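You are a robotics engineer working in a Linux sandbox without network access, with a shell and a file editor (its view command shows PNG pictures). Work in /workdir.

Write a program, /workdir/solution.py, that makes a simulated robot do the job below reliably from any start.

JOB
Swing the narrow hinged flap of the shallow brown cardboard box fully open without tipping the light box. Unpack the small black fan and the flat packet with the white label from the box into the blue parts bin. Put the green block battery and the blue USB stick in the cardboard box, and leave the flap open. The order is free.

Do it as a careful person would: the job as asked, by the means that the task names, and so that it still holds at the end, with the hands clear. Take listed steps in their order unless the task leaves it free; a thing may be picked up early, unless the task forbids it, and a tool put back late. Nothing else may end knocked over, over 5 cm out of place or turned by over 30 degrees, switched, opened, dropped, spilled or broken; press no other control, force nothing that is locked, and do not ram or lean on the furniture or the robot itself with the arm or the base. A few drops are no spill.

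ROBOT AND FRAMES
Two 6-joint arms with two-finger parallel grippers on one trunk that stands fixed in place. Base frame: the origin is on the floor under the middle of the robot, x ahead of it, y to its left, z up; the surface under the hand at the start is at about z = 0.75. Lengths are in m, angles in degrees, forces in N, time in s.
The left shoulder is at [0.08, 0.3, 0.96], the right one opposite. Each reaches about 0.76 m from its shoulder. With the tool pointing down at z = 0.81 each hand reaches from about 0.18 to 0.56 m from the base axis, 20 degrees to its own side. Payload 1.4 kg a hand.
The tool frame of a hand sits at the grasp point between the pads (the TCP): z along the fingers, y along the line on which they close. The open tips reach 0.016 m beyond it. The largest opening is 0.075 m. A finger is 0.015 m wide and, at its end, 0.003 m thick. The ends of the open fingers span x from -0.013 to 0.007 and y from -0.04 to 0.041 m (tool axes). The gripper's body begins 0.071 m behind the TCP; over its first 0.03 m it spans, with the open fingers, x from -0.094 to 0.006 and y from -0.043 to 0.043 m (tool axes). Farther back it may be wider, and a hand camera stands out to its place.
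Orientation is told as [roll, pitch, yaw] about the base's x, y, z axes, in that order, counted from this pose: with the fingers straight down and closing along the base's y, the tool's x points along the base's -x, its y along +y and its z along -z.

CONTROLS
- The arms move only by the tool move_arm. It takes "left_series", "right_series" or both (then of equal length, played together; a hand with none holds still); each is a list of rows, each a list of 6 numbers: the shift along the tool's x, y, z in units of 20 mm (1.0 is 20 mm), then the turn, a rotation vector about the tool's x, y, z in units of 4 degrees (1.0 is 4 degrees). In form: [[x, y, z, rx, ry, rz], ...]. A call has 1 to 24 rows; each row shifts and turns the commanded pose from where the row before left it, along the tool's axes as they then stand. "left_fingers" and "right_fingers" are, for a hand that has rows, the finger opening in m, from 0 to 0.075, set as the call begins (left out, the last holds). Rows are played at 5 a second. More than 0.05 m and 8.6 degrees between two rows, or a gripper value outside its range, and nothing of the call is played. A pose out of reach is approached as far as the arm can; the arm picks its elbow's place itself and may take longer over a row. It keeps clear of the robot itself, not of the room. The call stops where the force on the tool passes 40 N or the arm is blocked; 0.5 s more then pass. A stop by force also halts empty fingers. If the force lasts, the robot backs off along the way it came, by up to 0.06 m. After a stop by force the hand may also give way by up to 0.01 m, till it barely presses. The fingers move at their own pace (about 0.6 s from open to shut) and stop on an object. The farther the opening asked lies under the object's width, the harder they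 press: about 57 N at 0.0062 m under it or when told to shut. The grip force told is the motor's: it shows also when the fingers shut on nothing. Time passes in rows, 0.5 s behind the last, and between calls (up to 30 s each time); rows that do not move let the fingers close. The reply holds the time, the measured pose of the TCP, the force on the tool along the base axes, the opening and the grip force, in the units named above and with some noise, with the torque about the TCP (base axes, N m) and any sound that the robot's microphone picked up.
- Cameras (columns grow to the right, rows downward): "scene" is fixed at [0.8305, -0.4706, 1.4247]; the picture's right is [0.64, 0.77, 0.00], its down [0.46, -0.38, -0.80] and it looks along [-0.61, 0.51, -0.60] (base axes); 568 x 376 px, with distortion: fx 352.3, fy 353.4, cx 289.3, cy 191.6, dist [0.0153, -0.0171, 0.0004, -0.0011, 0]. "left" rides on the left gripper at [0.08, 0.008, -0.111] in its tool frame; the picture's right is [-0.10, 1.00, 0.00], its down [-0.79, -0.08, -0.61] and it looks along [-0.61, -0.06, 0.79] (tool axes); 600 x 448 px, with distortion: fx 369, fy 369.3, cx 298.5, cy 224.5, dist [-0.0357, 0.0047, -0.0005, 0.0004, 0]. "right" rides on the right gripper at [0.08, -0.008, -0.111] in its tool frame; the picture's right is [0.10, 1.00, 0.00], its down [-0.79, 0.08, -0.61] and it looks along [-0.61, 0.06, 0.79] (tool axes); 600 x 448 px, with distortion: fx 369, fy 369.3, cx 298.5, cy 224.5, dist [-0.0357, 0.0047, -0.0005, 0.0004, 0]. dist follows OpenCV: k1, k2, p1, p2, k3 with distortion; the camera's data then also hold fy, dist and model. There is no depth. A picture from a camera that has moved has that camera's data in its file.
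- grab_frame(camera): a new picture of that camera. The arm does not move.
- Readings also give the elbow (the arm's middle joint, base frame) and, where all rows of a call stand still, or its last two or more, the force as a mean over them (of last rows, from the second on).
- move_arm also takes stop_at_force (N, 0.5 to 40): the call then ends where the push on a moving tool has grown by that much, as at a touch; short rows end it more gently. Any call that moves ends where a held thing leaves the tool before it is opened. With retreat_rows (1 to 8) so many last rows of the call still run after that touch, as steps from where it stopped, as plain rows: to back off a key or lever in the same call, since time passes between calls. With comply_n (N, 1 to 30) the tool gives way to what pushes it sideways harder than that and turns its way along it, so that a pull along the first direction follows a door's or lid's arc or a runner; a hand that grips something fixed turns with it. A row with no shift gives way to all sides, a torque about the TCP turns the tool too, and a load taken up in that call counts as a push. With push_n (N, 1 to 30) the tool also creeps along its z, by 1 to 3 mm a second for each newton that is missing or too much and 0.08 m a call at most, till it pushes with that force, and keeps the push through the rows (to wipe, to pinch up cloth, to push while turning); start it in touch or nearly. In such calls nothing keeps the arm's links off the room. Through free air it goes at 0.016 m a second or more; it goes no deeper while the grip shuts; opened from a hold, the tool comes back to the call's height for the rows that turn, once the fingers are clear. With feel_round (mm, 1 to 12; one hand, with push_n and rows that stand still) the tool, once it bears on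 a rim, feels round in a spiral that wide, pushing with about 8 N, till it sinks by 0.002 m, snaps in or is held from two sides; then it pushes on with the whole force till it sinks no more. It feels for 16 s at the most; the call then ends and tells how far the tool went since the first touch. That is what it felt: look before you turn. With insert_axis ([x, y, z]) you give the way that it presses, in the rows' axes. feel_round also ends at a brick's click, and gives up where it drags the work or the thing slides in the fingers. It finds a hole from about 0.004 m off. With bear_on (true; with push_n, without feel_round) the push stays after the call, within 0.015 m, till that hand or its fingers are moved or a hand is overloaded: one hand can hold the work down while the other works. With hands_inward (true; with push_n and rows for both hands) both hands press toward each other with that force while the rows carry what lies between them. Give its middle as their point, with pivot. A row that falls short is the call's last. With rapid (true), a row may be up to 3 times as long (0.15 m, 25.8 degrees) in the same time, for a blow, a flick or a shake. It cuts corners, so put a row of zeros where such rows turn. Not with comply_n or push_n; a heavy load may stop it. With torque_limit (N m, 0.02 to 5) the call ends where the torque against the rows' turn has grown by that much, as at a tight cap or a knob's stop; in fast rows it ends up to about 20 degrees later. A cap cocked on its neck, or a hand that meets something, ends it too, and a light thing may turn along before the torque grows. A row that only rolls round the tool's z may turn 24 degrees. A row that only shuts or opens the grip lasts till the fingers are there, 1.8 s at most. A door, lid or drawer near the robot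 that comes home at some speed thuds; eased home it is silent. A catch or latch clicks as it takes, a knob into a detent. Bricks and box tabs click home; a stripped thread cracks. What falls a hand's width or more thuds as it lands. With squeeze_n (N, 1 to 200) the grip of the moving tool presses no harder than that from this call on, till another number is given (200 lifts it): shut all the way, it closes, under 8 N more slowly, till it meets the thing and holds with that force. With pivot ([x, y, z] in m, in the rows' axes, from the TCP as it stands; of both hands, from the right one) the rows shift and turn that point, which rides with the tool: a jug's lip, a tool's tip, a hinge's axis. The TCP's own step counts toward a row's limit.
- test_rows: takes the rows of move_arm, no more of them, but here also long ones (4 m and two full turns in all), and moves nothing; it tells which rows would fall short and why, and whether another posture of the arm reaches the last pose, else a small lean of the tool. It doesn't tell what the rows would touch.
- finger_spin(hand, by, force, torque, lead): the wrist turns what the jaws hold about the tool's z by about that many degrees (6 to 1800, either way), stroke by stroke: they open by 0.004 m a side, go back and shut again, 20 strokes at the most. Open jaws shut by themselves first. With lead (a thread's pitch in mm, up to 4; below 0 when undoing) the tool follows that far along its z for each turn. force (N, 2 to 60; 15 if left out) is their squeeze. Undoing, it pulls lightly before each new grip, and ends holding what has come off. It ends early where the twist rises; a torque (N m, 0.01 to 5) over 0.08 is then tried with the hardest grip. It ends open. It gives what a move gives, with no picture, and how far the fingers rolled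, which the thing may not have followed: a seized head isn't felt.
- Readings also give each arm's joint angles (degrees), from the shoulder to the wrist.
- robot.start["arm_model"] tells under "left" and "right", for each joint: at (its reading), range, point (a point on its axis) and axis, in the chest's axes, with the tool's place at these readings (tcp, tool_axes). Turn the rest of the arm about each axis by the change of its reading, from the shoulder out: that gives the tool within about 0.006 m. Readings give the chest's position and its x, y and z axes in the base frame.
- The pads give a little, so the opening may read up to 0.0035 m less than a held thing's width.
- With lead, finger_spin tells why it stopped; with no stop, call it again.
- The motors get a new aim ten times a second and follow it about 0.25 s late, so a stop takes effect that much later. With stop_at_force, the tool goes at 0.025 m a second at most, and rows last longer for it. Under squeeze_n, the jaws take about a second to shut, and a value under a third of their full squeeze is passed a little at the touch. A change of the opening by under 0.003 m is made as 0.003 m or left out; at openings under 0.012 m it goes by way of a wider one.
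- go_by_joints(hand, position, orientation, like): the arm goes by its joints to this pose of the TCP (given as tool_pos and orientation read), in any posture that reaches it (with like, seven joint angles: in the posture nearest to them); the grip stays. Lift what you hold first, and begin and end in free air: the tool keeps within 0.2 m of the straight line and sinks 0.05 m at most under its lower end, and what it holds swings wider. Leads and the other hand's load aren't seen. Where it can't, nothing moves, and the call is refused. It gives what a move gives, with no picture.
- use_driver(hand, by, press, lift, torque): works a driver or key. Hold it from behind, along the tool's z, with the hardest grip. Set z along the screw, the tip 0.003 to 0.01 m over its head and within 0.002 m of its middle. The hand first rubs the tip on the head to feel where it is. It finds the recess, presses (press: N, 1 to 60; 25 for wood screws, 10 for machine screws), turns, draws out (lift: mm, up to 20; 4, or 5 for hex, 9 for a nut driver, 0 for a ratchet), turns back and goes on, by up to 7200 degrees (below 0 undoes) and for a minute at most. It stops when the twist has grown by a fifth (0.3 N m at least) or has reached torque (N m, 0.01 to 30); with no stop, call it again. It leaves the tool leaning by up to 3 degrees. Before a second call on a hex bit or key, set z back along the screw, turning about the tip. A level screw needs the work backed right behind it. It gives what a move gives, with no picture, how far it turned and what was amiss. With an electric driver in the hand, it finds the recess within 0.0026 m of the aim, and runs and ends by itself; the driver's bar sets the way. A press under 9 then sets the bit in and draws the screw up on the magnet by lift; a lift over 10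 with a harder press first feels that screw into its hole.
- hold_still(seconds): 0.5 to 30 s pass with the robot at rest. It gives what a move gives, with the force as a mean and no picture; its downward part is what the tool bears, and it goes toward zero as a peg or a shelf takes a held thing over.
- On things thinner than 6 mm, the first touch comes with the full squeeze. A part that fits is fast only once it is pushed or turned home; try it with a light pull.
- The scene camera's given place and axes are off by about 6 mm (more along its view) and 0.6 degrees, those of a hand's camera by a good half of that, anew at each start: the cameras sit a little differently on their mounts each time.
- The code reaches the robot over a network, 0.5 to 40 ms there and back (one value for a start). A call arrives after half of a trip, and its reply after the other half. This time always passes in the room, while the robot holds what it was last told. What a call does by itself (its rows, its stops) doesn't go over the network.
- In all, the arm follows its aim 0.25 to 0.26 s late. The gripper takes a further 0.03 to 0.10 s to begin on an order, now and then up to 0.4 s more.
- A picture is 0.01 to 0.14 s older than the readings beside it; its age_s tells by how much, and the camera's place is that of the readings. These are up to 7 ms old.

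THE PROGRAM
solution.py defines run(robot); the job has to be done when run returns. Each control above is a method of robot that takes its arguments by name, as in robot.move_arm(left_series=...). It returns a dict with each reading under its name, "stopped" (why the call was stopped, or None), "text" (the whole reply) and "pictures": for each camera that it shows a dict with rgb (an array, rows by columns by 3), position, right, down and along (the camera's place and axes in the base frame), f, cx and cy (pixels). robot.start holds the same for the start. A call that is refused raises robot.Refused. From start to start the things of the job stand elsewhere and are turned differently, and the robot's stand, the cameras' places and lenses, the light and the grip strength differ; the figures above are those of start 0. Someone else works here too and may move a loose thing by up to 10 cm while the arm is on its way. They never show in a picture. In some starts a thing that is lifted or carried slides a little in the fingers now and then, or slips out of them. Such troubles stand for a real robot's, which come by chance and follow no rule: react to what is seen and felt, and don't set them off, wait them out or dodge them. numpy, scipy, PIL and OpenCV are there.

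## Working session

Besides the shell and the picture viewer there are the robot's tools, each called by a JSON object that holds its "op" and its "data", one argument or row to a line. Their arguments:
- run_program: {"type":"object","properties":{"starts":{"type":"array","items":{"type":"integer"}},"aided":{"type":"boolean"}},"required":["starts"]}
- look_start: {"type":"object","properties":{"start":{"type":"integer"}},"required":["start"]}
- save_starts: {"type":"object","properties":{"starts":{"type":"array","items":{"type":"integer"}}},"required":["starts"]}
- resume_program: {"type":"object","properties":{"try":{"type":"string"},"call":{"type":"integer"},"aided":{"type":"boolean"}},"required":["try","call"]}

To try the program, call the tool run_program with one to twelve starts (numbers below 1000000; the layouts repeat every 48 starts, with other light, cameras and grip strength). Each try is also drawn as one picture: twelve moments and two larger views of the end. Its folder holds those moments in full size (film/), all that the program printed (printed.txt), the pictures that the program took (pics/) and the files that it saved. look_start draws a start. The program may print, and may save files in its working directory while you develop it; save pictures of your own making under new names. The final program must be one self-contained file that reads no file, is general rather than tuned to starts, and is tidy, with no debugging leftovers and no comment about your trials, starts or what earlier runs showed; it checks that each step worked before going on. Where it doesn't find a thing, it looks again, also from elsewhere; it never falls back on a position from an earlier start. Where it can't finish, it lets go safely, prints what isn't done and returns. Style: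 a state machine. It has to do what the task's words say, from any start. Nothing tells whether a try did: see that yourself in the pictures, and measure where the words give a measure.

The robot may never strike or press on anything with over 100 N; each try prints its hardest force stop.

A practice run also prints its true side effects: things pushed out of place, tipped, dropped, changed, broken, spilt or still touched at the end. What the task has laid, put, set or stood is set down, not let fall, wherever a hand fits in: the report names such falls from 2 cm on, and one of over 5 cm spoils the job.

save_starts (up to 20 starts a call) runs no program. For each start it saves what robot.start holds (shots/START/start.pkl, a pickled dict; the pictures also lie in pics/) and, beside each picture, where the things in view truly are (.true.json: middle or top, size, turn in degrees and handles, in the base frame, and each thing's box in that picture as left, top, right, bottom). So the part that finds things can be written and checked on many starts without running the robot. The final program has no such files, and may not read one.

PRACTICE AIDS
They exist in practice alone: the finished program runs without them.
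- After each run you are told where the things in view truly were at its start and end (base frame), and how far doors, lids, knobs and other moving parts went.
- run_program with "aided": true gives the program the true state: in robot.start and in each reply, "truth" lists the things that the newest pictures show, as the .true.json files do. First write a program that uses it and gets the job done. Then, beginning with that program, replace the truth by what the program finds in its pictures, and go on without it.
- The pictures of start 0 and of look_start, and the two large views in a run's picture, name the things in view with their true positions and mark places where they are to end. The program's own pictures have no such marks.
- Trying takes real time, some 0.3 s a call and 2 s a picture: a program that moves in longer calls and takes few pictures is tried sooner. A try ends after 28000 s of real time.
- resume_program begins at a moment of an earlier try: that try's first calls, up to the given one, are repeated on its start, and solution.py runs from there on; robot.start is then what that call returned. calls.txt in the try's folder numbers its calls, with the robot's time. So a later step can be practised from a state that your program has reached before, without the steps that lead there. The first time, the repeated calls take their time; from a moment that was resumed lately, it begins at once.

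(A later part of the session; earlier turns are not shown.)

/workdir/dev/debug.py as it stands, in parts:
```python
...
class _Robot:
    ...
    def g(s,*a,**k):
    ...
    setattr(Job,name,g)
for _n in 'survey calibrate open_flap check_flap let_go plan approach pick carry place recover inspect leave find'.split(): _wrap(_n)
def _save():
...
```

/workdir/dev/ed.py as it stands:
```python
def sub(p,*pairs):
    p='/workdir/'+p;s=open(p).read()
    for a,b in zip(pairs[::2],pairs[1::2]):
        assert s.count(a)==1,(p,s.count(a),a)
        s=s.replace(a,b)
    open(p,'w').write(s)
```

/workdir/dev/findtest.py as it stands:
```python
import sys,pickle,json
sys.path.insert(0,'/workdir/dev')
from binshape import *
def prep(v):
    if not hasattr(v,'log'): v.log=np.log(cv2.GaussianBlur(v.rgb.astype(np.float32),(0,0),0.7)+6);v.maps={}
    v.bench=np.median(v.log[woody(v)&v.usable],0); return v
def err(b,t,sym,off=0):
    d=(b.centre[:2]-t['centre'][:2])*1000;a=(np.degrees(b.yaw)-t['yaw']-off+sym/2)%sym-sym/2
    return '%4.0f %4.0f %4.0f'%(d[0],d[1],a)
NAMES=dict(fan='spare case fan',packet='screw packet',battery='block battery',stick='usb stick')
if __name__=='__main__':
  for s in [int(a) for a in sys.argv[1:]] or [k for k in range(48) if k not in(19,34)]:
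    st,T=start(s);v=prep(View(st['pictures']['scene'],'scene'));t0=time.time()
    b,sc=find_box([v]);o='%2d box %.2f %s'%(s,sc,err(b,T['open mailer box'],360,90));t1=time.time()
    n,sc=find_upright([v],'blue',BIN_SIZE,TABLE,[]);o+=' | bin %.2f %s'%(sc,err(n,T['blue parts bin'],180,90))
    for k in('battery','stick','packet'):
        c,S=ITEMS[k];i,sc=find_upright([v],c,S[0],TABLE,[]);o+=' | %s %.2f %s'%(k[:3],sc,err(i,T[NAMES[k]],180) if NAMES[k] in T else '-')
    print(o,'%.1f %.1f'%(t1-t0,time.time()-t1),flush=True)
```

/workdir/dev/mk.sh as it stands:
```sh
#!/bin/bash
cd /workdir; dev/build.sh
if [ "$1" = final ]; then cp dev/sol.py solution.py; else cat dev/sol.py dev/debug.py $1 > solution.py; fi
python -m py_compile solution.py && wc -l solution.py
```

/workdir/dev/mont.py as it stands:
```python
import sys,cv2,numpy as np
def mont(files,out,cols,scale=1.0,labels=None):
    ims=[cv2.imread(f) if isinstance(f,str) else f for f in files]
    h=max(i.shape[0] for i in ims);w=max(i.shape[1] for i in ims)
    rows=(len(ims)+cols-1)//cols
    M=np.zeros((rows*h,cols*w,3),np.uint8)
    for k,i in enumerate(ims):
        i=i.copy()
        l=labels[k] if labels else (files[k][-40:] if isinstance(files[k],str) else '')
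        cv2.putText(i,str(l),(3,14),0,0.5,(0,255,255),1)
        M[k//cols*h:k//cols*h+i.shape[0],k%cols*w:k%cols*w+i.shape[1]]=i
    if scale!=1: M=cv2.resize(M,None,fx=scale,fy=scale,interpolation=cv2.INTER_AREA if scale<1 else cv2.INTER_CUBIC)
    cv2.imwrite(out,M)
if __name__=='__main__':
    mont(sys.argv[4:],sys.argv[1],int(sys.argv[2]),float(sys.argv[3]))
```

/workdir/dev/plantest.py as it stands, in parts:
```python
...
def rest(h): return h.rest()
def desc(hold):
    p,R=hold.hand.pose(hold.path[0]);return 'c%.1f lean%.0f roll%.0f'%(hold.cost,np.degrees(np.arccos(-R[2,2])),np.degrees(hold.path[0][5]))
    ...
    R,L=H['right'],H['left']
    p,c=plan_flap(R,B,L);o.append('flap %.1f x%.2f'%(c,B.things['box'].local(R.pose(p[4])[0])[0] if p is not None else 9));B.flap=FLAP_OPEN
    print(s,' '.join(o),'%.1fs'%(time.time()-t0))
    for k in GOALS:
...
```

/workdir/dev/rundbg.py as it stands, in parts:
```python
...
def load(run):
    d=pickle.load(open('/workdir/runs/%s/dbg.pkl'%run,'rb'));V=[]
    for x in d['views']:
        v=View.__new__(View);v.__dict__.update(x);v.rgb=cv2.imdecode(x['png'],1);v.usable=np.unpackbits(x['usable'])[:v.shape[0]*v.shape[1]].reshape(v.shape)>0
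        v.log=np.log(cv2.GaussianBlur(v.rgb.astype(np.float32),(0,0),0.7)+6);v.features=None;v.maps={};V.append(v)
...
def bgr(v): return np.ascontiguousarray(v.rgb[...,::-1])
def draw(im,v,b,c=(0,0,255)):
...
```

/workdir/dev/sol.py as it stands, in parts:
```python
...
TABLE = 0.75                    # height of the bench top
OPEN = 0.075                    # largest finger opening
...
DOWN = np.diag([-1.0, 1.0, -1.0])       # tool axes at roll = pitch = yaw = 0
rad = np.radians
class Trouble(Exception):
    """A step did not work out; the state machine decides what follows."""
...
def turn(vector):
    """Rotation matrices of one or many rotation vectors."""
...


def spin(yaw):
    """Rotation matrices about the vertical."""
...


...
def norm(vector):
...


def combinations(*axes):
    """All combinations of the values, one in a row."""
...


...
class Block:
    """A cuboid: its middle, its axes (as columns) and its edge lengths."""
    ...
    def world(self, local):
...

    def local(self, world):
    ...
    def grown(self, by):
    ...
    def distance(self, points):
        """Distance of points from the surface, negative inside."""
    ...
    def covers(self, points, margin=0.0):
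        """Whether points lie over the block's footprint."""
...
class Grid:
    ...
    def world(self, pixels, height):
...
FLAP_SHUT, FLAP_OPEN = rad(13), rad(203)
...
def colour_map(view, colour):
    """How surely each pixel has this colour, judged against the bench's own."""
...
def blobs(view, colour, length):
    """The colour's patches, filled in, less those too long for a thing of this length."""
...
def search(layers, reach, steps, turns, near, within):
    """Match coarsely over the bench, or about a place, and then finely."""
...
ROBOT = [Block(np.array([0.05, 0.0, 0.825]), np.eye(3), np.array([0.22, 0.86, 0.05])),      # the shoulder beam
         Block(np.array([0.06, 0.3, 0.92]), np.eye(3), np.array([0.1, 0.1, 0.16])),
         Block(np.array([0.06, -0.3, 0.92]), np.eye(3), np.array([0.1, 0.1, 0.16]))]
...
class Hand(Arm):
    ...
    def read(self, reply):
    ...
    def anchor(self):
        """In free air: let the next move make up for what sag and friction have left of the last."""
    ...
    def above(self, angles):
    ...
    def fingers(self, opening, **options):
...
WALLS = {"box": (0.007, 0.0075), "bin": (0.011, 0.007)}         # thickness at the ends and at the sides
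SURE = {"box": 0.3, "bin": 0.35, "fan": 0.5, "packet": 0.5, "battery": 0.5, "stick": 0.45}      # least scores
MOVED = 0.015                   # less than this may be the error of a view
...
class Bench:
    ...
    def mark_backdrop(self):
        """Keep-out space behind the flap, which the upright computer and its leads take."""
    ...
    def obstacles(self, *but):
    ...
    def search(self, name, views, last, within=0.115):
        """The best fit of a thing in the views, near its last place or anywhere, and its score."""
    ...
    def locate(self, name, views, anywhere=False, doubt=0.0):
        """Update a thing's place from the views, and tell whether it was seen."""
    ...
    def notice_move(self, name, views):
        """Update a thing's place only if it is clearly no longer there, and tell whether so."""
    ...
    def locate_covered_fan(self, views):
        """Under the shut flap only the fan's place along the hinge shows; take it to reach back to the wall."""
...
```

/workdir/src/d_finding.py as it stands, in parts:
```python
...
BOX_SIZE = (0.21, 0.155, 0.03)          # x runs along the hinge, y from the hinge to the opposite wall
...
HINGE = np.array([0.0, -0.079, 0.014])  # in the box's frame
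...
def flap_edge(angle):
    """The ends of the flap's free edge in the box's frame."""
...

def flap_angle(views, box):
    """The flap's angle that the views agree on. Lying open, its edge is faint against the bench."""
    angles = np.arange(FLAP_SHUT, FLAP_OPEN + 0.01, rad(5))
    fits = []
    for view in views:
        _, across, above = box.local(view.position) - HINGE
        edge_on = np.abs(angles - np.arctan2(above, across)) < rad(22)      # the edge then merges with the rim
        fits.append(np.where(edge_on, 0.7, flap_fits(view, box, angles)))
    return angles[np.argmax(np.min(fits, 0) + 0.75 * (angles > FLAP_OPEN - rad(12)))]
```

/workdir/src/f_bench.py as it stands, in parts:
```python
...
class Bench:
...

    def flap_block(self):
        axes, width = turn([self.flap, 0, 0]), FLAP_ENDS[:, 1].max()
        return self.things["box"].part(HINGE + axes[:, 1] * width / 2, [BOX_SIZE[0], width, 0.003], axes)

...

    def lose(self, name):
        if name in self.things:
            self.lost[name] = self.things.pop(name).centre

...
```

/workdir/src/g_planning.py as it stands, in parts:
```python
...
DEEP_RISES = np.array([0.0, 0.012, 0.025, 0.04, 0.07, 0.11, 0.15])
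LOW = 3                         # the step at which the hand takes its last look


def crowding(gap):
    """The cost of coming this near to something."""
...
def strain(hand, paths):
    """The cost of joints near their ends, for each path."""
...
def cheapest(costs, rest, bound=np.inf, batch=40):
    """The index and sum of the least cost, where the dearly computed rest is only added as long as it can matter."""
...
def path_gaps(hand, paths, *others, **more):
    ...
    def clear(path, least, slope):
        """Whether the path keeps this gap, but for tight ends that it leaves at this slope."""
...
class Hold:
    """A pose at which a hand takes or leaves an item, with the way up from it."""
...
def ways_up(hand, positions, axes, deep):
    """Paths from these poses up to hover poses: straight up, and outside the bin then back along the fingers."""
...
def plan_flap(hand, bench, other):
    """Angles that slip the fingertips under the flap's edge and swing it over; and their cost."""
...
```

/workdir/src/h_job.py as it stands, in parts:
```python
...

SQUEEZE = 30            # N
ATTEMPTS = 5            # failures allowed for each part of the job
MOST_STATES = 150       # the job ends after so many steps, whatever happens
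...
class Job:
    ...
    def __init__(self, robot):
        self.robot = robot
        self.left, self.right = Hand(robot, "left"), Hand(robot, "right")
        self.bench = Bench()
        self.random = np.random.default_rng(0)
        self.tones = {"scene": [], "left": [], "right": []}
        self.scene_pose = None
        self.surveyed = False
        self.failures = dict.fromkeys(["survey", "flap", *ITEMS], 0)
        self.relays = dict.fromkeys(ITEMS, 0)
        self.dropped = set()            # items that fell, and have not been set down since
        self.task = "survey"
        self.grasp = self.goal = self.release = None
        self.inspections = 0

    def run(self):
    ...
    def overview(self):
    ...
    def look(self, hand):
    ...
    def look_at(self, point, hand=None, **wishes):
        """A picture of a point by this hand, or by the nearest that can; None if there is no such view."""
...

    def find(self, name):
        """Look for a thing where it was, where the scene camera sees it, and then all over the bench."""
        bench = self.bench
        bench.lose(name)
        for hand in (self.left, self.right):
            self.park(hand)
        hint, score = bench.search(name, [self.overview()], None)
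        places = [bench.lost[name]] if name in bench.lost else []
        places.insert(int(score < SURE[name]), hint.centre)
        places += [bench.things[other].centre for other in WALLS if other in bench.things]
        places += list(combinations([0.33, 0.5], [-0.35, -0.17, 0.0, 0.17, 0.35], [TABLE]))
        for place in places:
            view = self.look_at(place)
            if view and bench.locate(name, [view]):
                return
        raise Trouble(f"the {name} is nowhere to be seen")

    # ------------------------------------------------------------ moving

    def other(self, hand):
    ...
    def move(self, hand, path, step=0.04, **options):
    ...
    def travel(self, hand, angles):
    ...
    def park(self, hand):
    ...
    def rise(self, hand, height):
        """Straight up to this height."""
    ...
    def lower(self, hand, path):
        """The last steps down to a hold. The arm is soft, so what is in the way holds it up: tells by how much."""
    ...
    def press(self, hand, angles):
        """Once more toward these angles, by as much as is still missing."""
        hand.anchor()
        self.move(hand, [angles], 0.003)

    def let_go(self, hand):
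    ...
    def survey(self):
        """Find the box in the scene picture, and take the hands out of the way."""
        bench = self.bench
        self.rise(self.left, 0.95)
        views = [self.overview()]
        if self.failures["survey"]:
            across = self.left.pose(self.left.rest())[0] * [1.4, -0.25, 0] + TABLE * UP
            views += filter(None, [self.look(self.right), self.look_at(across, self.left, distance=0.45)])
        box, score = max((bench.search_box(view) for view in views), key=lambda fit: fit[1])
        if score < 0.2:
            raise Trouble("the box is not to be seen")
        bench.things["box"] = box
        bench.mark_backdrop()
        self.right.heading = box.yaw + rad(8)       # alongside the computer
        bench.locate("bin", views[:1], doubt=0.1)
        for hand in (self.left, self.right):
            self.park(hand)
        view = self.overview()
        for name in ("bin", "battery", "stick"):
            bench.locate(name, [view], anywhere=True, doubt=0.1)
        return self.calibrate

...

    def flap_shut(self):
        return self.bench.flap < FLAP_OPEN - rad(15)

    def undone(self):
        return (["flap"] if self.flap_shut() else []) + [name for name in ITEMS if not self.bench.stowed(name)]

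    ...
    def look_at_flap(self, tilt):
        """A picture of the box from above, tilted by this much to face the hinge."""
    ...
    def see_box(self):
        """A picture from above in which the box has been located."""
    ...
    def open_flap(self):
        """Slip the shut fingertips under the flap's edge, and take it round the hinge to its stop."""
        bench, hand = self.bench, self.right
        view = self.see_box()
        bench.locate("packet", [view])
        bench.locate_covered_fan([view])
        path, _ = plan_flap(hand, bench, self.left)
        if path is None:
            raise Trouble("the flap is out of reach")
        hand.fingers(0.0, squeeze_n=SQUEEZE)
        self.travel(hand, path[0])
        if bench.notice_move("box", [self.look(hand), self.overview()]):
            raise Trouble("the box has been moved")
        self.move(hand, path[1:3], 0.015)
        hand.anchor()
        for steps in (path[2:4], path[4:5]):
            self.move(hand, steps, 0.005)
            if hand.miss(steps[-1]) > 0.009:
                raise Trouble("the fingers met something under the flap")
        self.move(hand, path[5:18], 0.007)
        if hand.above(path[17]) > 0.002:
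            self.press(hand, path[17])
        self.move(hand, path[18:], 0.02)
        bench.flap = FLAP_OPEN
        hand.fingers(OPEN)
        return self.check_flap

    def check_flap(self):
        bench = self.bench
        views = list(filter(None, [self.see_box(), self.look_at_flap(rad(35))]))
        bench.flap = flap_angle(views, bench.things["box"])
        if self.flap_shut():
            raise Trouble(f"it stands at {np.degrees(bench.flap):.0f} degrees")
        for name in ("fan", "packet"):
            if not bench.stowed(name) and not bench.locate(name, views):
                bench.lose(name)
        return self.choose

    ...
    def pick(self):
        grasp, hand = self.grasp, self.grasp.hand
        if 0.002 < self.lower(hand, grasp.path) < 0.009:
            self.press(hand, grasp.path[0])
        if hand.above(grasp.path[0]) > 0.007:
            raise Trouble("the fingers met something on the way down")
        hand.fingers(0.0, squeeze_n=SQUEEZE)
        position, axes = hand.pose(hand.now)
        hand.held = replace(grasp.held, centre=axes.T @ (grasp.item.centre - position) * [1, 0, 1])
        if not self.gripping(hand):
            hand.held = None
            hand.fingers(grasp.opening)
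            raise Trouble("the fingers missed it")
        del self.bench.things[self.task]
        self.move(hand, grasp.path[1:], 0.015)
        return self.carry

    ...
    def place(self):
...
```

```bash
cd /workdir && cat > /tmp/e4.py <<'E'
import sys;sys.path.insert(0,'dev')
from ed import sub
s=open('src/g_planning.py').read()
s=s.rstrip('\n')+'''


def swing_is_free(centres, axes, margin):
    """Whether the flap of a box with these poses swings past the robot's shoulder beam."""
    edges = np.array([flap_edge(angle) for angle in rad(np.arange(20, 161, 10))])
    sweep = np.linspace(edges[:, 0], edges[:, 1], 30).reshape(-1, 3)
    beam = ROBOT[0].grown([margin, margin, 0.003])
    return np.array([beam.distance(centre + sweep @ own.T).min() > 0 for centre, own in zip(centres, axes)])


def plan_shift(hand, bench, first, other):
    """Holds on the box's front wall, before and after a slide that frees its flap and keeps it near its first place."""
    box, span = bench.things["box"], np.arange(-0.035, 0.036, 0.005)
    moves = combinations(span, span, rad(np.arange(-21, 22, 3)))
    moves = moves[norm(moves[:, :2]) < 0.036]
    centres, axes = first.world(moves * [1, 1, 0]), spin(first.yaw + moves[:, 2])
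    corner = HINGE + [BOX_SIZE[0] / 2, 0, 0]            # a lead runs through the flap here, and is dragged along
    costs = (norm(moves[:, :2]) / 0.04) ** 2 + (moves[:, 2] / rad(16)) ** 2
    costs += (norm(centres + axes @ corner - first.world(corner)) / 0.025) ** 2
    goal = Block(*[part[np.argmin(np.where(swing_is_free(centres, axes, 0.012), costs, np.inf))]
                   for part in (centres, axes)], box.size)
    along, pitch, roll = combinations([0.02, 0.04, 0.06], rad([0, -15, 15]), [0, np.pi]).T
    grips = np.c_[along, np.full((len(along), 2), (box.size[1:] - [WALLS["box"][1], 0]) / 2)]
    tool = turn(np.outer(pitch, [0, 1, 0])) @ spin(roll) @ DOWN
    paths = [ways_up(hand, block.world(grips), block.axes @ tool, False) for block in (box, goal)]
    blocks = bench.obstacles() + other.blocks(other.rest())
    costs = strain(hand, paths[0]) + strain(hand, paths[1]) + (pitch / rad(15)) ** 2 + norm(paths[0][:, 0] - hand.now) / 2
    index, _ = cheapest(np.nan_to_num(costs, nan=np.inf), lambda chosen: crowding(
        path_gaps(hand, paths[0][chosen], blocks, WALL_OPENING).min(1)))
    if index is None:
        raise Trouble("the box cannot be slid clear of the robot")
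    return [Hold(hand, path[index], WALL_OPENING, block, None, 0.0) for path, block in zip(paths, (box, goal))]
'''
open('src/g_planning.py','w').write(s+'\n\n')
sub('src/g_planning.py',
'''LOW = 3                         # the step at which the hand takes its last look
''','''LOW = 3                         # the step at which the hand takes its last look
WALL_OPENING = 0.034            # of the fingers, to take the box by a wall
''')
sub('src/d_finding.py',
'''def flap_angle(views, box):
    """The flap's angle that the views agree on. Lying open, its edge is faint against the bench."""''',
'''def flap_angle(views, box, trust):
    """The flap's angle that the views agree on. Lying open, its edge is faint, so that angle gets some trust."""''',
'+ 0.75 * (angles','+ trust * (angles')
sub('src/h_job.py',
'''        """Once more toward these angles, by as much as is still missing."""
        hand.anchor()
        self.move(hand, [angles], 0.003)
''','''        """If the hand hangs a little above these angles, go down again by as much."""
        if 0.002 < hand.above(angles) < 0.009:
            hand.anchor()
            self.move(hand, [angles], 0.003)
''',
'''        if hand.above(path[17]) > 0.002:
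            self.press(hand, path[17])
''','''        self.press(hand, path[17])
''',
'''        if 0.002 < self.lower(hand, grasp.path) < 0.009:
            self.press(hand, grasp.path[0])
''','''        self.lower(hand, grasp.path)
        self.press(hand, grasp.path[0])
''',
'''        self.scene_pose = None
''','''        self.scene_pose = None
        self.first_box = None           # where the box stood before the hands touched it
''',
'''        bench.things["box"] = box
        bench.mark_backdrop()
        for name in ("bin", "packet", "battery", "stick"):''','''        moved = norm(box.centre - bench.things["box"].centre) > 0.04
        bench.things["box"] = self.first_box = box
        if not moved:
            bench.mark_backdrop()
        for name in ("bin", "packet", "battery", "stick"):''',
'''        bench.locate_covered_fan([view])
        path, _ = plan_flap(hand, bench, self.left)
''','''        bench.locate_covered_fan([view])
        if not swing_is_free([bench.things["box"].centre], [bench.things["box"].axes], 0.005)[0]:
            return self.shift_box
        path, _ = plan_flap(hand, bench, self.left)
''',
'''    def check_flap(self):
        bench = self.bench
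        views = list(filter(None, [self.see_box(), self.look_at_flap(rad(35))]))
        bench.flap = flap_angle(views, bench.things["box"])
''','''    def shift_box(self):
        """The flap would strike the robot's own beam: take the box by its front wall and slide it clear."""
        bench, hand = self.bench, self.right
        self.shifts += 1
        if self.shifts > 3:
            raise Trouble("the box does not come clear of the robot")
        before, after = plan_shift(hand, bench, self.first_box, self.left)
        hand.fingers(before.opening)
        self.travel(hand, before.path[-1])
        if bench.notice_move("box", [self.look(hand)]):
            raise Trouble("the box has been moved")
        self.move(hand, before.path[:LOW - 1:-1], 0.015)
        if self.lower(hand, before.path) > 0.009:
            raise Trouble("the fingers met something on the way down")
        hand.fingers(0.0, squeeze_n=WALL_SQUEEZE)
        if hand.width > 0.002:
            self.move(hand, after.path[:1], 0.004)
            bench.things["box"] = after.item
        hand.fingers(after.opening)
        self.rise(hand, 0.88)
        return self.open_flap

    def check_flap(self):
        bench, before = self.bench, self.bench.things["box"]
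        views = list(filter(None, [self.see_box(), self.look_at_flap(rad(35))]))
        stayed = norm(bench.things["box"].centre - before.centre) < MOVED
        bench.flap = flap_angle(views, bench.things["box"], 0.75 * stayed)
''',
'''        self.inspections = 0
''','''        self.shifts = self.inspections = 0
''',
'''SQUEEZE = 30            # N
''','''SQUEEZE = 30            # N, on an item
WALL_SQUEEZE = 15       # N, on the box's wall
''')
sub('dev/debug.py',"open_flap check_flap","open_flap shift_box check_flap")
sub('dev/plantest.py',"    p,c=plan_flap(R,B,L);","""    bx=B.things['box']
    if not swing_is_free([bx.centre],[bx.axes],0.005)[0]:
        R.now=R.aim=R.rest();a,b=plan_shift(R,B,bx,L);g=b.item;cn=HINGE+[0.105,0,0]
        o.append('shift %s %.0f corner %s %s'%((bx.local(g.centre)[:2]*1000).round(),np.degrees(g.yaw-bx.yaw),((bx.local(g.world(cn))-cn)[:2]*1000).round(),desc(a)));B.things['box']=g
        for k in('fan','packet'): t=B.things[k];B.things[k]=Block(g.world(bx.local(t.centre)),g.axes@bx.axes.T@t.axes,t.size)
    p,c=plan_flap(R,B,L);""")
E
python /tmp/e4.py && dev/mk.sh; export OMP_NUM_THREADS=1; (python dev/plantest.py 3 6 10 > /tmp/p1.txt 2>&1 &  python dev/plantest.py 13 14 47 > /tmp/p2.txt 2>&1; wait); cat /tmp/p1.txt /tmp/p2.txt | cut -c1-220
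```

```text
1842 solution.py
3 l 60>60 r -20>-15 shift [  0. -30.] 15 corner [17. -0.] c0.0 lean0 roll22 flap 3.5 x0.04 4.3s
    fan direct 13.2 inf r[c11.0 lean16 roll70]->bin[c2.3 lean10 roll-38] [-0.06  0.  ]; 2.6s
    packet direct 11.4 inf r[c4.3 lean0 roll-3]->bin[c7.1 lean10 roll55] [0.02 0.03]; 2.0s
    battery direct 1.0 inf r[c1.0 lean0 roll-26]->box[c0.0 lean0 roll15] [0. 0.]; 1.5s
    stick direct 3.1 inf r[c2.7 lean0 roll-17]->box[c0.4 lean0 roll72] [ 0.06 -0.  ]; 0.8s
6 l 60>60 r -9>-5 shift [ -5. -10.] 6 corner [3. 1.] c0.0 lean0 roll21 flap 1.1 x0.05 0.4s
    fan direct 3.3 inf r[c1.0 lean0 roll-87]->bin[c2.3 lean0 roll-16] [-0.06  0.  ]; 1.2s
    packet direct 7.2 inf r[c3.6 lean0 roll-73]->bin[c3.6 lean5 roll75] [0.03 0.03]; 2.0s
    battery direct 1.0 inf r[c1.0 lean0 roll33]->box[c0.0 lean0 roll29] [0. 0.]; 1.3s
    stick direct 3.1 inf r[c2.7 lean0 roll59]->box[c0.4 lean0 roll-75] [-0.06 -0.  ]; 1.0s
10 l 60>60 r -15>-2 shift [  0. -30.] 15 corner [17. -0.] c0.0 lean0 roll23 flap 3.5 x0.04 3.6s
    fan direct 13.2 inf r[c11.0 lean16 roll72]->bin[c2.3 lean10 roll-36] [-0.06 -0.  ]; 3.1s
    packet direct 8.0 inf r[c4.2 lean0 roll-81]->bin[c3.8 lean0 roll-29] [0. 0.]; 2.6s
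    battery direct 1.0 inf r[c1.0 lean0 roll-59]->box[c0.0 lean0 roll-8] [0. 0.]; 1.6s
    stick direct 3.9 inf r[c3.5 lean10 roll-38]->box[c0.4 lean10 roll-96] [ 0.06 -0.  ]; 1.0s
13 l 60>60 r -10>-8 shift [  0. -30.] 15 corner [17. -0.] c0.0 lean0 roll22 flap 3.5 x0.04 3.9s
    fan direct inf inf FAIL 2.8s
    packet direct 6.8 inf r[c4.2 lean4 roll-83]->bin[c2.6 lean0 roll78] [-0.06  0.  ]; 2.0s
    battery direct 1.1 inf r[c1.0 lean0 roll-52]->box[c0.1 lean0 roll-31] [0.06 0.02]; 1.7s
    stick direct 5.3 inf r[c2.7 lean0 roll-31]->box[c2.6 lean0 roll-4] [-0.03  0.03]; 1.4s
14 l 60>60 r -11>-1 shift [  0. -30.] 15 corner [17. -0.] c0.0 lean0 roll23 flap 3.5 x0.04 3.3s
    fan direct inf inf FAIL 2.8s
    packet direct 6.8 inf r[c4.2 lean4 roll-81]->bin[c2.6 lean0 roll87] [0.06 0.  ]; 2.7s
    battery direct 1.6 inf r[c1.5 lean0 roll84]->box[c0.1 lean0 roll77] [0.06 0.02]; 2.5s
    stick direct 6.2 inf r[c3.5 lean10 roll-34]->box[c2.7 lean10 roll26] [-0.02  0.03]; 1.6s
47 l 60>60 r -14>-7 shift [  0. -30.] 15 corner [17. -0.] c0.0 lean0 roll19 flap 3.5 x0.04 3.7s
    fan direct inf inf FAIL 2.8s
    packet direct 6.8 inf r[c4.2 lean4 roll-86]->bin[c2.6 lean0 roll-18] [-0.06  0.  ]; 2.1s
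    battery direct 1.1 inf r[c1.0 lean0 roll95]->box[c0.1 lean0 roll-90] [0.06 0.02]; 1.9s
    stick direct 13.1 inf r[c7.2 lean20 roll-50]->box[c5.9 lean23 roll55] [0.02 0.01]; 3.9s
```

```bash
cd /workdir && cat > /tmp/e5.py <<'E'
import sys;sys.path.insert(0,'dev')
from ed import sub
sub('src/g_planning.py',
'''def swing_is_free(centres, axes, margin):
    """Whether the flap of a box with these poses swings past the robot's shoulder beam."""
    edges = np.array([flap_edge(angle) for angle in rad(np.arange(20, 161, 10))])
    sweep = np.linspace(edges[:, 0], edges[:, 1], 30).reshape(-1, 3)
    beam = ROBOT[0].grown([margin, margin, 0.003])
    return np.array([beam.distance(centre + sweep @ own.T).min() > 0 for centre, own in zip(centres, axes)])


def plan_shift(hand, bench, first, other):
    """Holds on the box's front wall, before and after a slide that frees its flap and keeps it near its first place."""
    box, span = bench.things["box"], np.arange(-0.035, 0.036, 0.005)
    moves = combinations(span, span, rad(np.arange(-21, 22, 3)))
    moves = moves[norm(moves[:, :2]) < 0.036]
    centres, axes = first.world(moves * [1, 1, 0]), spin(first.yaw + moves[:, 2])
    corner = HINGE + [BOX_SIZE[0] / 2, 0, 0]            # a lead runs through the flap here, and is dragged along
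    costs = (norm(moves[:, :2]) / 0.04) ** 2 + (moves[:, 2] / rad(16)) ** 2
    costs += (norm(centres + axes @ corner - first.world(corner)) / 0.025) ** 2
    goal = Block(*[part[np.argmin(np.where(swing_is_free(centres, axes, 0.012), costs, np.inf))]
                   for part in (centres, axes)], box.size)
''','''def clear_of_robot(bench, places, margin):
    """For each place of the box, whether the robot's beam leaves room to swing the flap or, later, to take the fan."""
    box, fan = bench.things["box"], bench.things.get("fan")
    if bench.flap_shut():
        edges = np.array([flap_edge(angle) for angle in rad(np.arange(20, 161, 10))])
        needed = np.linspace(edges[:, 0], edges[:, 1], 30).reshape(-1, 3)
    elif fan and box.covers(fan.centre):
        needed = box.local(fan.centre) + spin(rad(np.arange(0, 360, 5))) @ [0.044, 0, 0.06]
    else:
        return np.ones(len(places), bool)
    beam = ROBOT[0].grown([margin, margin, 0.003])
    return np.array([beam.distance(place.world(needed)).min() > 0 for place in places])


def plan_shift(hand, bench, first, other):
    """Holds on the box's front wall, before and after the least slide from its first place that brings it clear."""
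    box, span = bench.things["box"], np.arange(-0.035, 0.036, 0.005)
    moves = combinations(span, span, rad(np.arange(-21, 22, 3)))
    moves = moves[norm(moves[:, :2]) < 0.036]
    places = [first.part(move * [1, 1, 0], box.size, axes) for move, axes in zip(moves, spin(moves[:, 2]))]
    corner = HINGE + [BOX_SIZE[0] / 2, 0, 0]            # a lead runs through the flap here, and is dragged along
    costs = (norm(moves[:, :2]) / 0.04) ** 2 + (moves[:, 2] / rad(16)) ** 2
    costs += (norm([place.world(corner) - first.world(corner) for place in places]) / 0.025) ** 2
    goal = places[np.argmin(costs + 100 * ~clear_of_robot(bench, places, 0.013))]
''')
sub('src/f_bench.py',
'''    def flap_block(self):''','''    def flap_shut(self):
        return self.flap < FLAP_OPEN - rad(15)

    def flap_block(self):''')
s=open('src/h_job.py').read()
s=s.replace('''    def flap_shut(self):
        return self.bench.flap < FLAP_OPEN - rad(15)

''','').replace('self.flap_shut()','self.bench.flap_shut()')
open('src/h_job.py','w').write(s)
sub('src/h_job.py',
'''        if not swing_is_free([bench.things["box"].centre], [bench.things["box"].axes], 0.005)[0]:
''','''        if self.box_is_cramped():
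''',
'''    def shift_box(self):
        """The flap would strike the robot's own beam: take the box by its front wall and slide it clear."""
        bench, hand = self.bench, self.right
        self.shifts += 1
        if self.shifts > 3:
            raise Trouble("the box does not come clear of the robot")
''','''    def box_is_cramped(self):
        return self.shifts < 5 and not clear_of_robot(self.bench, [self.bench.things["box"]], 0.004)[0]

    def shift_box(self):
        """The box lies partly under the robot's own beam: take it by its front wall and slide it a little."""
        bench, hand = self.bench, self.right
        self.shifts += 1
''',
'''            bench.things["box"] = after.item
        hand.fingers(after.opening)
        self.rise(hand, 0.88)
        return self.open_flap
''','''            bench.slide_box(after.item)
        hand.fingers(after.opening)
        self.rise(hand, 0.88)
        hand.fingers(OPEN)
        return self.open_flap if bench.flap_shut() else self.check_flap
''',
'''        if self.bench.flap_shut():
            raise Trouble(f"it stands''','''        if bench.flap_shut():
            raise Trouble(f"it stands''',
'''                bench.lose(name)
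        return self.choose

    def plan(self):''','''                bench.lose(name)
        return self.shift_box if self.box_is_cramped() else self.choose

    def plan(self):''')
sub('src/f_bench.py',
'''    def lose(self, name):''','''    def slide_box(self, place):
        """Note that the box has been slid to this place, with all that is in it."""
        box = self.things["box"]
        for name, block in self.things.items():
            if box.covers(block.centre):
                self.things[name] = place.part(box.local(block.centre), block.size, box.axes.T @ block.axes)

    def lose(self, name):''')
s=open('dev/plantest.py').read()
a=s.index("    bx=B.things['box']\n");b=s.index("    p,c=plan_flap(R,B,L);")
s=s[:a]+'''    bx=B.things['box']
    def shift():
      if not clear_of_robot(B,[B.things['box']],0.004)[0]:
        R.now=R.aim=R.rest();a,b=plan_shift(R,B,bx,L);g=b.item;cn=HINGE+[0.105,0,0]
        o.append('shift %s %.0f corner %s %s'%((bx.local(g.centre)[:2]*1000).round(),np.degrees(g.yaw-bx.yaw),((bx.local(g.world(cn))-cn)[:2]*1000).round(),desc(a)));B.slide_box(g)
    shift()
'''+s[b:].replace("B.flap=FLAP_OPEN\n","B.flap=FLAP_OPEN;shift()\n")
open('dev/plantest.py','w').write(s)
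E
python /tmp/e5.py && dev/mk.sh; export OMP_NUM_THREADS=1; (python dev/plantest.py 3 6 10 > /tmp/p1.txt 2>&1 &  python dev/plantest.py 13 14 47 > /tmp/p2.txt 2>&1; wait); cat /tmp/p1.txt /tmp/p2.txt | grep -vE 'battery|stick' | cut -c1-220
```

```text
1856 solution.py
3 l 60>60 r -20>-15 shift [  5. -35.] 12 corner [ 19. -11.] c0.0 lean0 roll22 flap 3.5 x0.04 3.3s
    fan direct 12.4 inf r[c10.1 lean16 roll72]->bin[c2.3 lean10 roll-38] [-0.06  0.  ]; 3.1s
    packet direct 11.4 inf r[c4.3 lean0 roll-2]->bin[c7.1 lean10 roll55] [0.02 0.03]; 2.3s
6 l 60>60 r -9>-5 flap 1.1 x0.05 0.2s
    fan direct 3.3 inf r[c1.0 lean0 roll-78]->bin[c2.3 lean0 roll-16] [-0.06  0.  ]; 1.3s
    packet direct 7.2 inf r[c3.6 lean0 roll-66]->bin[c3.6 lean5 roll75] [0.03 0.03]; 2.2s
10 l 60>60 r -15>-2 shift [  5. -35.] 12 corner [ 19. -11.] c0.0 lean0 roll23 flap 3.5 x0.04 3.9s
    fan direct 12.4 inf r[c10.1 lean16 roll73]->bin[c2.3 lean10 roll-36] [-0.06 -0.  ]; 3.7s
    packet direct 8.0 inf r[c4.2 lean0 roll-80]->bin[c3.8 lean0 roll-29] [0. 0.]; 2.8s
13 l 60>60 r -10>-8 shift [  5. -35.] 12 corner [ 19. -11.] c0.0 lean0 roll22 flap 3.5 x0.04 3.5s
    fan direct 10.2 inf r[c8.0 lean8 roll64]->bin[c2.3 lean0 roll-107] [ 0.06 -0.  ]; 1.6s
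    packet direct 5.5 inf r[c5.0 lean10 roll-2]->bin[c0.5 lean10 roll73] [-0.04  0.  ]; 2.5s
14 l 60>60 r -11>-1 shift [  5. -35.] 12 corner [ 19. -11.] c0.0 lean0 roll23 flap 3.5 x0.04 3.7s
    fan direct 10.2 inf r[c8.0 lean8 roll66]->bin[c2.3 lean0 roll-100] [-0.06 -0.  ]; 1.6s
    packet direct 5.2 inf r[c5.0 lean10 roll-0]->bin[c0.2 lean10 roll80] [0.05 0.  ]; 2.6s
47 l 60>60 r -14>-7 shift [  5. -35.] 12 corner [ 19. -11.] c0.0 lean0 roll19 flap 3.5 x0.04 3.9s
    fan direct inf inf FAIL 2.9s
    packet direct 8.0 inf r[c4.2 lean0 roll-84]->bin[c3.8 lean0 roll-18] [-0.06  0.  ]; 2.6s
```

```bash
cd /workdir && cat > /tmp/e6.py <<'E'
import sys;sys.path.insert(0,'dev')
from ed import sub
sub('src/g_planning.py','[0.044, 0, 0.06]','[0.053, 0, 0.06]',
'costs = (norm(moves[:, :2]) / 0.04) ** 2 + (moves[:, 2] / rad(16)) ** 2','costs = (norm(moves[:, :2]) / 0.04) ** 2 + (moves[:, 2] / rad(22)) ** 2',
'for place in places]) / 0.025) ** 2','for place in places]) / 0.02) ** 2')
E
python /tmp/e6.py && dev/mk.sh; export OMP_NUM_THREADS=1; (python dev/plantest.py 3 6 10 > /tmp/p1.txt 2>&1 &  python dev/plantest.py 13 14 47 > /tmp/p2.txt 2>&1; wait); cat /tmp/p1.txt /tmp/p2.txt | grep -vE 'battery|stick' | cut -c1-220
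```

```text
1856 solution.py
3 l 60>60 r -20>-15 shift [ -5. -30.] 18 corner [14.  6.] c0.0 lean0 roll22 flap 3.5 x0.04 shift [15. 20.] -6 corner [6. 9.] c0.0 lean0 roll4 3.9s
    fan direct 6.2 inf r[c1.0 lean0 roll-68]->bin[c5.2 lean5 roll-36] [-0.06  0.  ]; 1.6s
    packet direct 11.1 inf r[c3.0 lean10 roll-60]->bin[c8.1 lean18 roll57] [0.03 0.02]; 2.7s
6 l 60>60 r -9>-5 flap 1.1 x0.05 0.2s
    fan direct 3.3 inf r[c1.0 lean0 roll-78]->bin[c2.3 lean0 roll-16] [-0.06  0.  ]; 1.6s
    packet direct 7.2 inf r[c3.6 lean0 roll-66]->bin[c3.6 lean5 roll75] [0.03 0.03]; 2.7s
10 l 60>60 r -15>-2 shift [ -5. -30.] 18 corner [14.  6.] c0.0 lean0 roll23 flap 3.5 x0.04 shift [15. 20.] -6 corner [6. 9.] c0.0 lean0 roll6 3.5s
    fan direct 3.3 inf r[c1.0 lean0 roll-66]->bin[c2.3 lean0 roll-33] [-0.06 -0.  ]; 1.1s
    packet direct 6.5 inf r[c3.6 lean0 roll-54]->bin[c2.9 lean5 roll61] [0.04 0.03]; 1.7s
13 l 60>60 r -10>-8 shift [ -5. -30.] 18 corner [14.  6.] c0.0 lean0 roll22 flap 3.5 x0.04 shift [15. 20.] -6 corner [6. 9.] c0.0 lean0 roll4 3.5s
    fan direct 3.3 inf r[c1.0 lean0 roll-68]->bin[c2.3 lean0 roll-105] [ 0.06 -0.  ]; 1.1s
    packet direct 5.5 inf r[c5.0 lean10 roll21]->bin[c0.5 lean10 roll73] [-0.04  0.  ]; 1.7s
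14 l 60>60 r -11>-1 shift [ -5. -30.] 18 corner [14.  6.] c0.0 lean0 roll23 flap 3.5 x0.04 shift [15. 20.] -6 corner [6. 9.] c0.0 lean0 roll6 3.4s
    fan direct 3.3 inf r[c1.0 lean0 roll-66]->bin[c2.3 lean0 roll-98] [-0.06 -0.  ]; 1.2s
    packet direct 5.2 inf r[c5.0 lean10 roll23]->bin[c0.2 lean10 roll80] [0.05 0.  ]; 1.8s
47 l 60>60 r -14>-7 shift [ -5. -30.] 18 corner [14.  6.] c0.0 lean0 roll19 flap 3.5 x0.04 shift [15. 20.] -6 corner [6. 9.] c0.0 lean0 roll2 4.3s
    fan direct 3.4 inf r[c1.2 lean0 roll-71]->bin[c2.3 lean0 roll-18] [-0.06  0.  ]; 1.6s
    packet direct 8.1 inf r[c3.6 lean0 roll-58]->bin[c4.5 lean10 roll73] [0.03 0.03]; 2.7s
```

```bash
cd /workdir && export OMP_NUM_THREADS=1; for r in 016_start6 016_start4 015_start11 015_start2 015_start5; do echo $r; grep -B3 -A1 -E "APPROACH|FIND" runs/$r/log.txt | grep -E "see (fan|packet|battery|stick)" | cut -c1-110; done
```

```text
016_start6
 145/197 #55   see fan [20, 21] 0.65 [249 -473 766] yaw 49 [60 60 25] err [9 3 0] moved [-2 1]
 145/198 #55   see packet [20, 21] 0.86 [298 -433 760] yaw 135 [55 45 12] err [8 5 0] moved [-1 -1]
 196/271 #78   see fan [28] 0.67 [463 -79 766] yaw 50 [60 60 25] err [8 8 0] moved [-0 1]
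 246/338 #101   see packet [36] 0.29 [500 7 760] yaw 50 [55 45 12] err [9 7 0] moved [-4 -3]
 260/351 #106   see packet [39] 0.86 [493 7 760] yaw 50 [55 45 12] err [2 7 0] 
 320/440 #135   see battery [49] 0.93 [315 -478 776] yaw 47 [26 18 45] err [9 3 -2] moved [-3 0]
 379/524 #159   see stick [57] 0.89 [249 -419 758] yaw 78 [44 18 9] err [8 -5 0] moved [-3 1]
016_start4
 158/209 #58   see fan [20, 21] 0.71 [468 -173 766] yaw 92 [60 60 25] err [11 -5 0] moved [2 -1]
 158/209 #58   see packet [20, 21] 0.87 [476 -111 760] yaw 0 [55 45 12] err [11 -5 0] moved [1 -3]
 209/280 #79   see fan [27] 0.88 [317 -1 762] yaw 60 [60 60 25] err [12 -6 0] moved [-3 -1]
 265/353 #103   see fan [34] 0.69 [371 324 766] yaw 17 [60 60 25] err [12 -3 0] moved [-3 3]
 323/431 #125   see packet [41] 0.97 [318 2 756] yaw 0 [55 45 12] err [9 -3 0] moved [-2 2]
 384/526 #148   see packet [48] 0.92 [401 219 760] yaw 105 [55 45 12] err [10 -1 0] moved [-3 -1]
 454/641 #180   see battery [62] 0.93 [432 -114 776] yaw -179 [26 18 45] err [11 -4 -2] moved [-2 3]
 502/706 #204   see stick [70] 0.89 [510 -143 758] yaw 119 [44 18 9] err [13 -8 0] moved [2 -3]
015_start11
 234/347 #90   see fan [29] 0.89 [438 -2 762] yaw 60 [60 60 25] err [-9 -1 0] moved [-2 -2]
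 319/471 #127   see fan [39] 0.21 [529 240 766] yaw 163 [60 60 25] err [-7 7 0] moved [3 2]
 330/489 #131   see fan [41] 0.81 [526 236 766] yaw 162 [60 60 25] err [-10 3 0] 
 385/562 #155   see packet [47] 0.97 [441 1 756] yaw 0 [55 45 12] err [-9 1 0] moved [1 1]
 444/643 #183   see packet [54] 0.78 [433 299 760] yaw 163 [55 45 12] err [-9 0 0] moved [-3 -0]
 494/721 #207   see battery [61] 0.93 [549 -62 776] yaw 152 [26 18 45] err [-7 -1 -2] moved [1 1]
015_start2
 218/314 #88   see fan [29] 0.87 [438 -42 762] yaw 180 [60 60 25] err [-11 -1 0] moved [-2 -2]
 273/400 #112   see fan [36] 0.66 [419 262 766] yaw 4 [60 60 25] err [-6 -3 0] moved [-0 -2]
 324/472 #135   see packet [42] 0.97 [435 -41 756] yaw 30 [55 45 12] err [-13 -4 0] moved [-5 -1]
 390/561 #162   see packet [49] 0.89 [489 270 760] yaw 5 [55 45 12] err [-6 -2 0] moved [-5 -1]
 494/719 #219   see stick [70] 0.84 [612 -199 758] yaw 32 [44 18 9] err [-2 0 0] moved [1 -2]
015_start5
 216/309 #85   see fan [29] 0.86 [362 75 762] yaw 60 [60 60 25] err [-2 3 0] moved [2 -5]
 278/400 #111   see fan [36] 0.69 [349 272 766] yaw 29 [60 60 25] err [-1 5 0] moved [-0 3]
 334/473 #135   see packet [42] 0.96 [356 78 756] yaw 91 [55 45 12] err [1 5 0] moved [-4 -2]
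 395/558 #162   see packet [49] 0.90 [404 300 760] yaw 118 [55 45 12] err [-2 6 0] moved [2 1]
 452/635 #189   see battery [56] 0.92 [506 -116 776] yaw 94 [26 18 45] err [2 7 -2] moved [1 5]
```

```bash
cd /workdir && export OMP_NUM_THREADS=1; cat > /tmp/t.py <<'E'
import sys;sys.path.insert(0,'/workdir/dev')
from rundbg import *
ims=[]
for r,k,c,L in(('016_start6',36,'white',0.055),('015_start11',39,'dark',0.06)):
    d=load(r);v=d.views[k];im=bgr(v);draw(im,v,d.things['bin'],(0,255,0));ims+=[im,cv2.cvtColor(np.uint8(colour_map(v,c)*255),8),cv2.cvtColor(np.uint8(blobs(v,c,L)*200+55*v.usable),8)]
mont(ims,'/workdir/v/a.png',3,0.8,list(range(6)))
E
python /tmp/t.py
```

```text
(no output)
```

View /workdir/v/a.png

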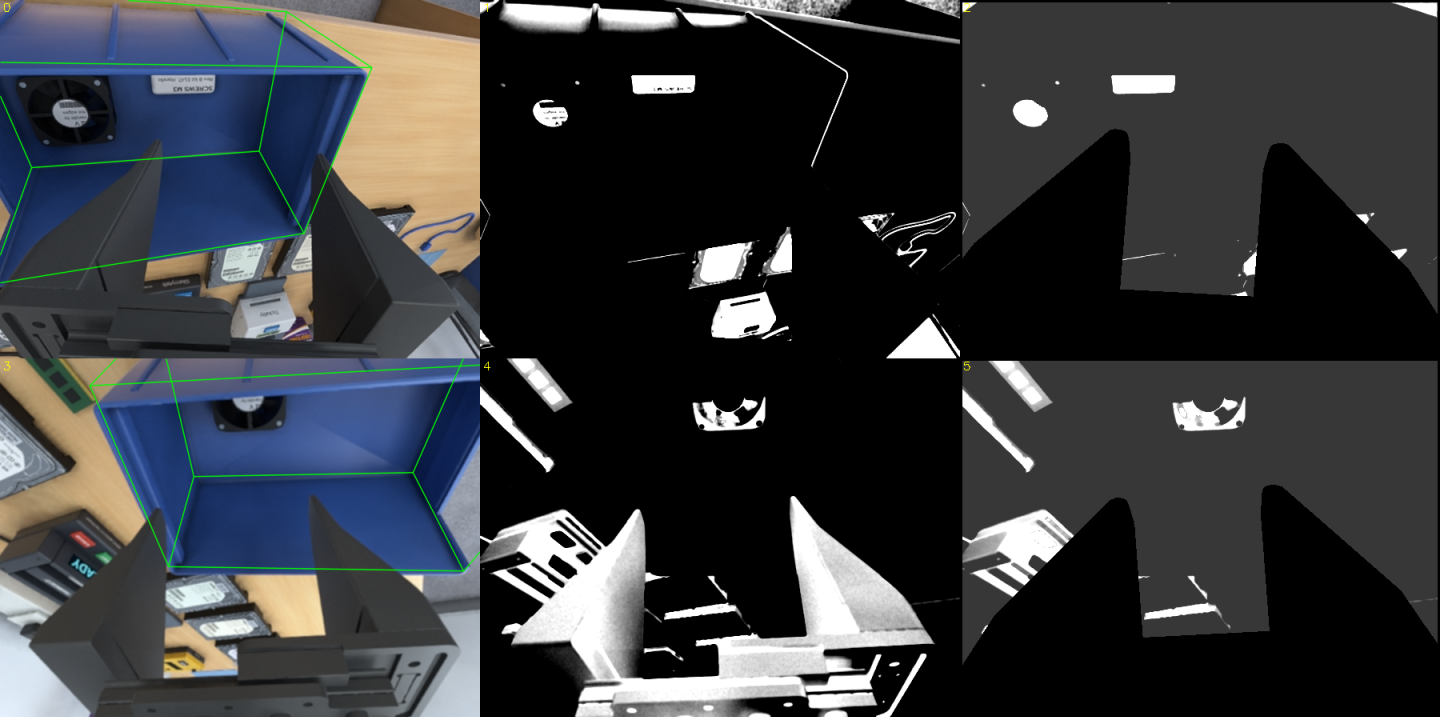

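```bash
cd /workdir && cat > /tmp/e7.py <<'E'
import sys;sys.path.insert(0,'dev')
from ed import sub
sub('src/h_job.py',
'''    def find(self, name):
        """Look for a thing where it was, where the scene camera sees it, and then all over the bench."""
        bench = self.bench
        bench.lose(name)
        for hand in (self.left, self.right):
            self.park(hand)
        hint, score = bench.search(name, [self.overview()], None)
        places = [bench.lost[name]] if name in bench.lost else []
        places.insert(int(score < SURE[name]), hint.centre)
        places += [bench.things[other].centre for other in WALLS if other in bench.things]
        places += list(combinations([0.33, 0.5], [-0.35, -0.17, 0.0, 0.17, 0.35], [TABLE]))
        for place in places:
            view = self.look_at(place)
            if view and bench.locate(name, [view]):
                return
        raise Trouble(f"the {name} is nowhere to be seen")
''','''    def find(self, name):
        """Look for a thing where it was, where the scene camera sees it, and then all over the bench."""
        bench = self.bench
        view = name in bench.things and self.look_at(bench.things[name].centre)
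        if view and bench.locate(name, [view]):
            return
        bench.lose(name)
        for hand in (self.left, self.right):
            self.park(hand)
        places = [bench.lost[name]] if name in bench.lost else []
        places.append(bench.search(name, [self.overview()], None)[0].centre)
        places += [bench.things[other].centre for other in WALLS if other in bench.things]
        places += list(combinations([0.33, 0.5], [-0.35, -0.17, 0.0, 0.17, 0.35], [TABLE]))
        for place in places:
            view = self.look_at(place)
            if view and bench.locate(name, [view], doubt=-0.1):
                return
        raise Trouble(f"the {name} is nowhere to be seen")
''')
E
python /tmp/e7.py && dev/mk.sh
```

```text
1858 solution.py
```

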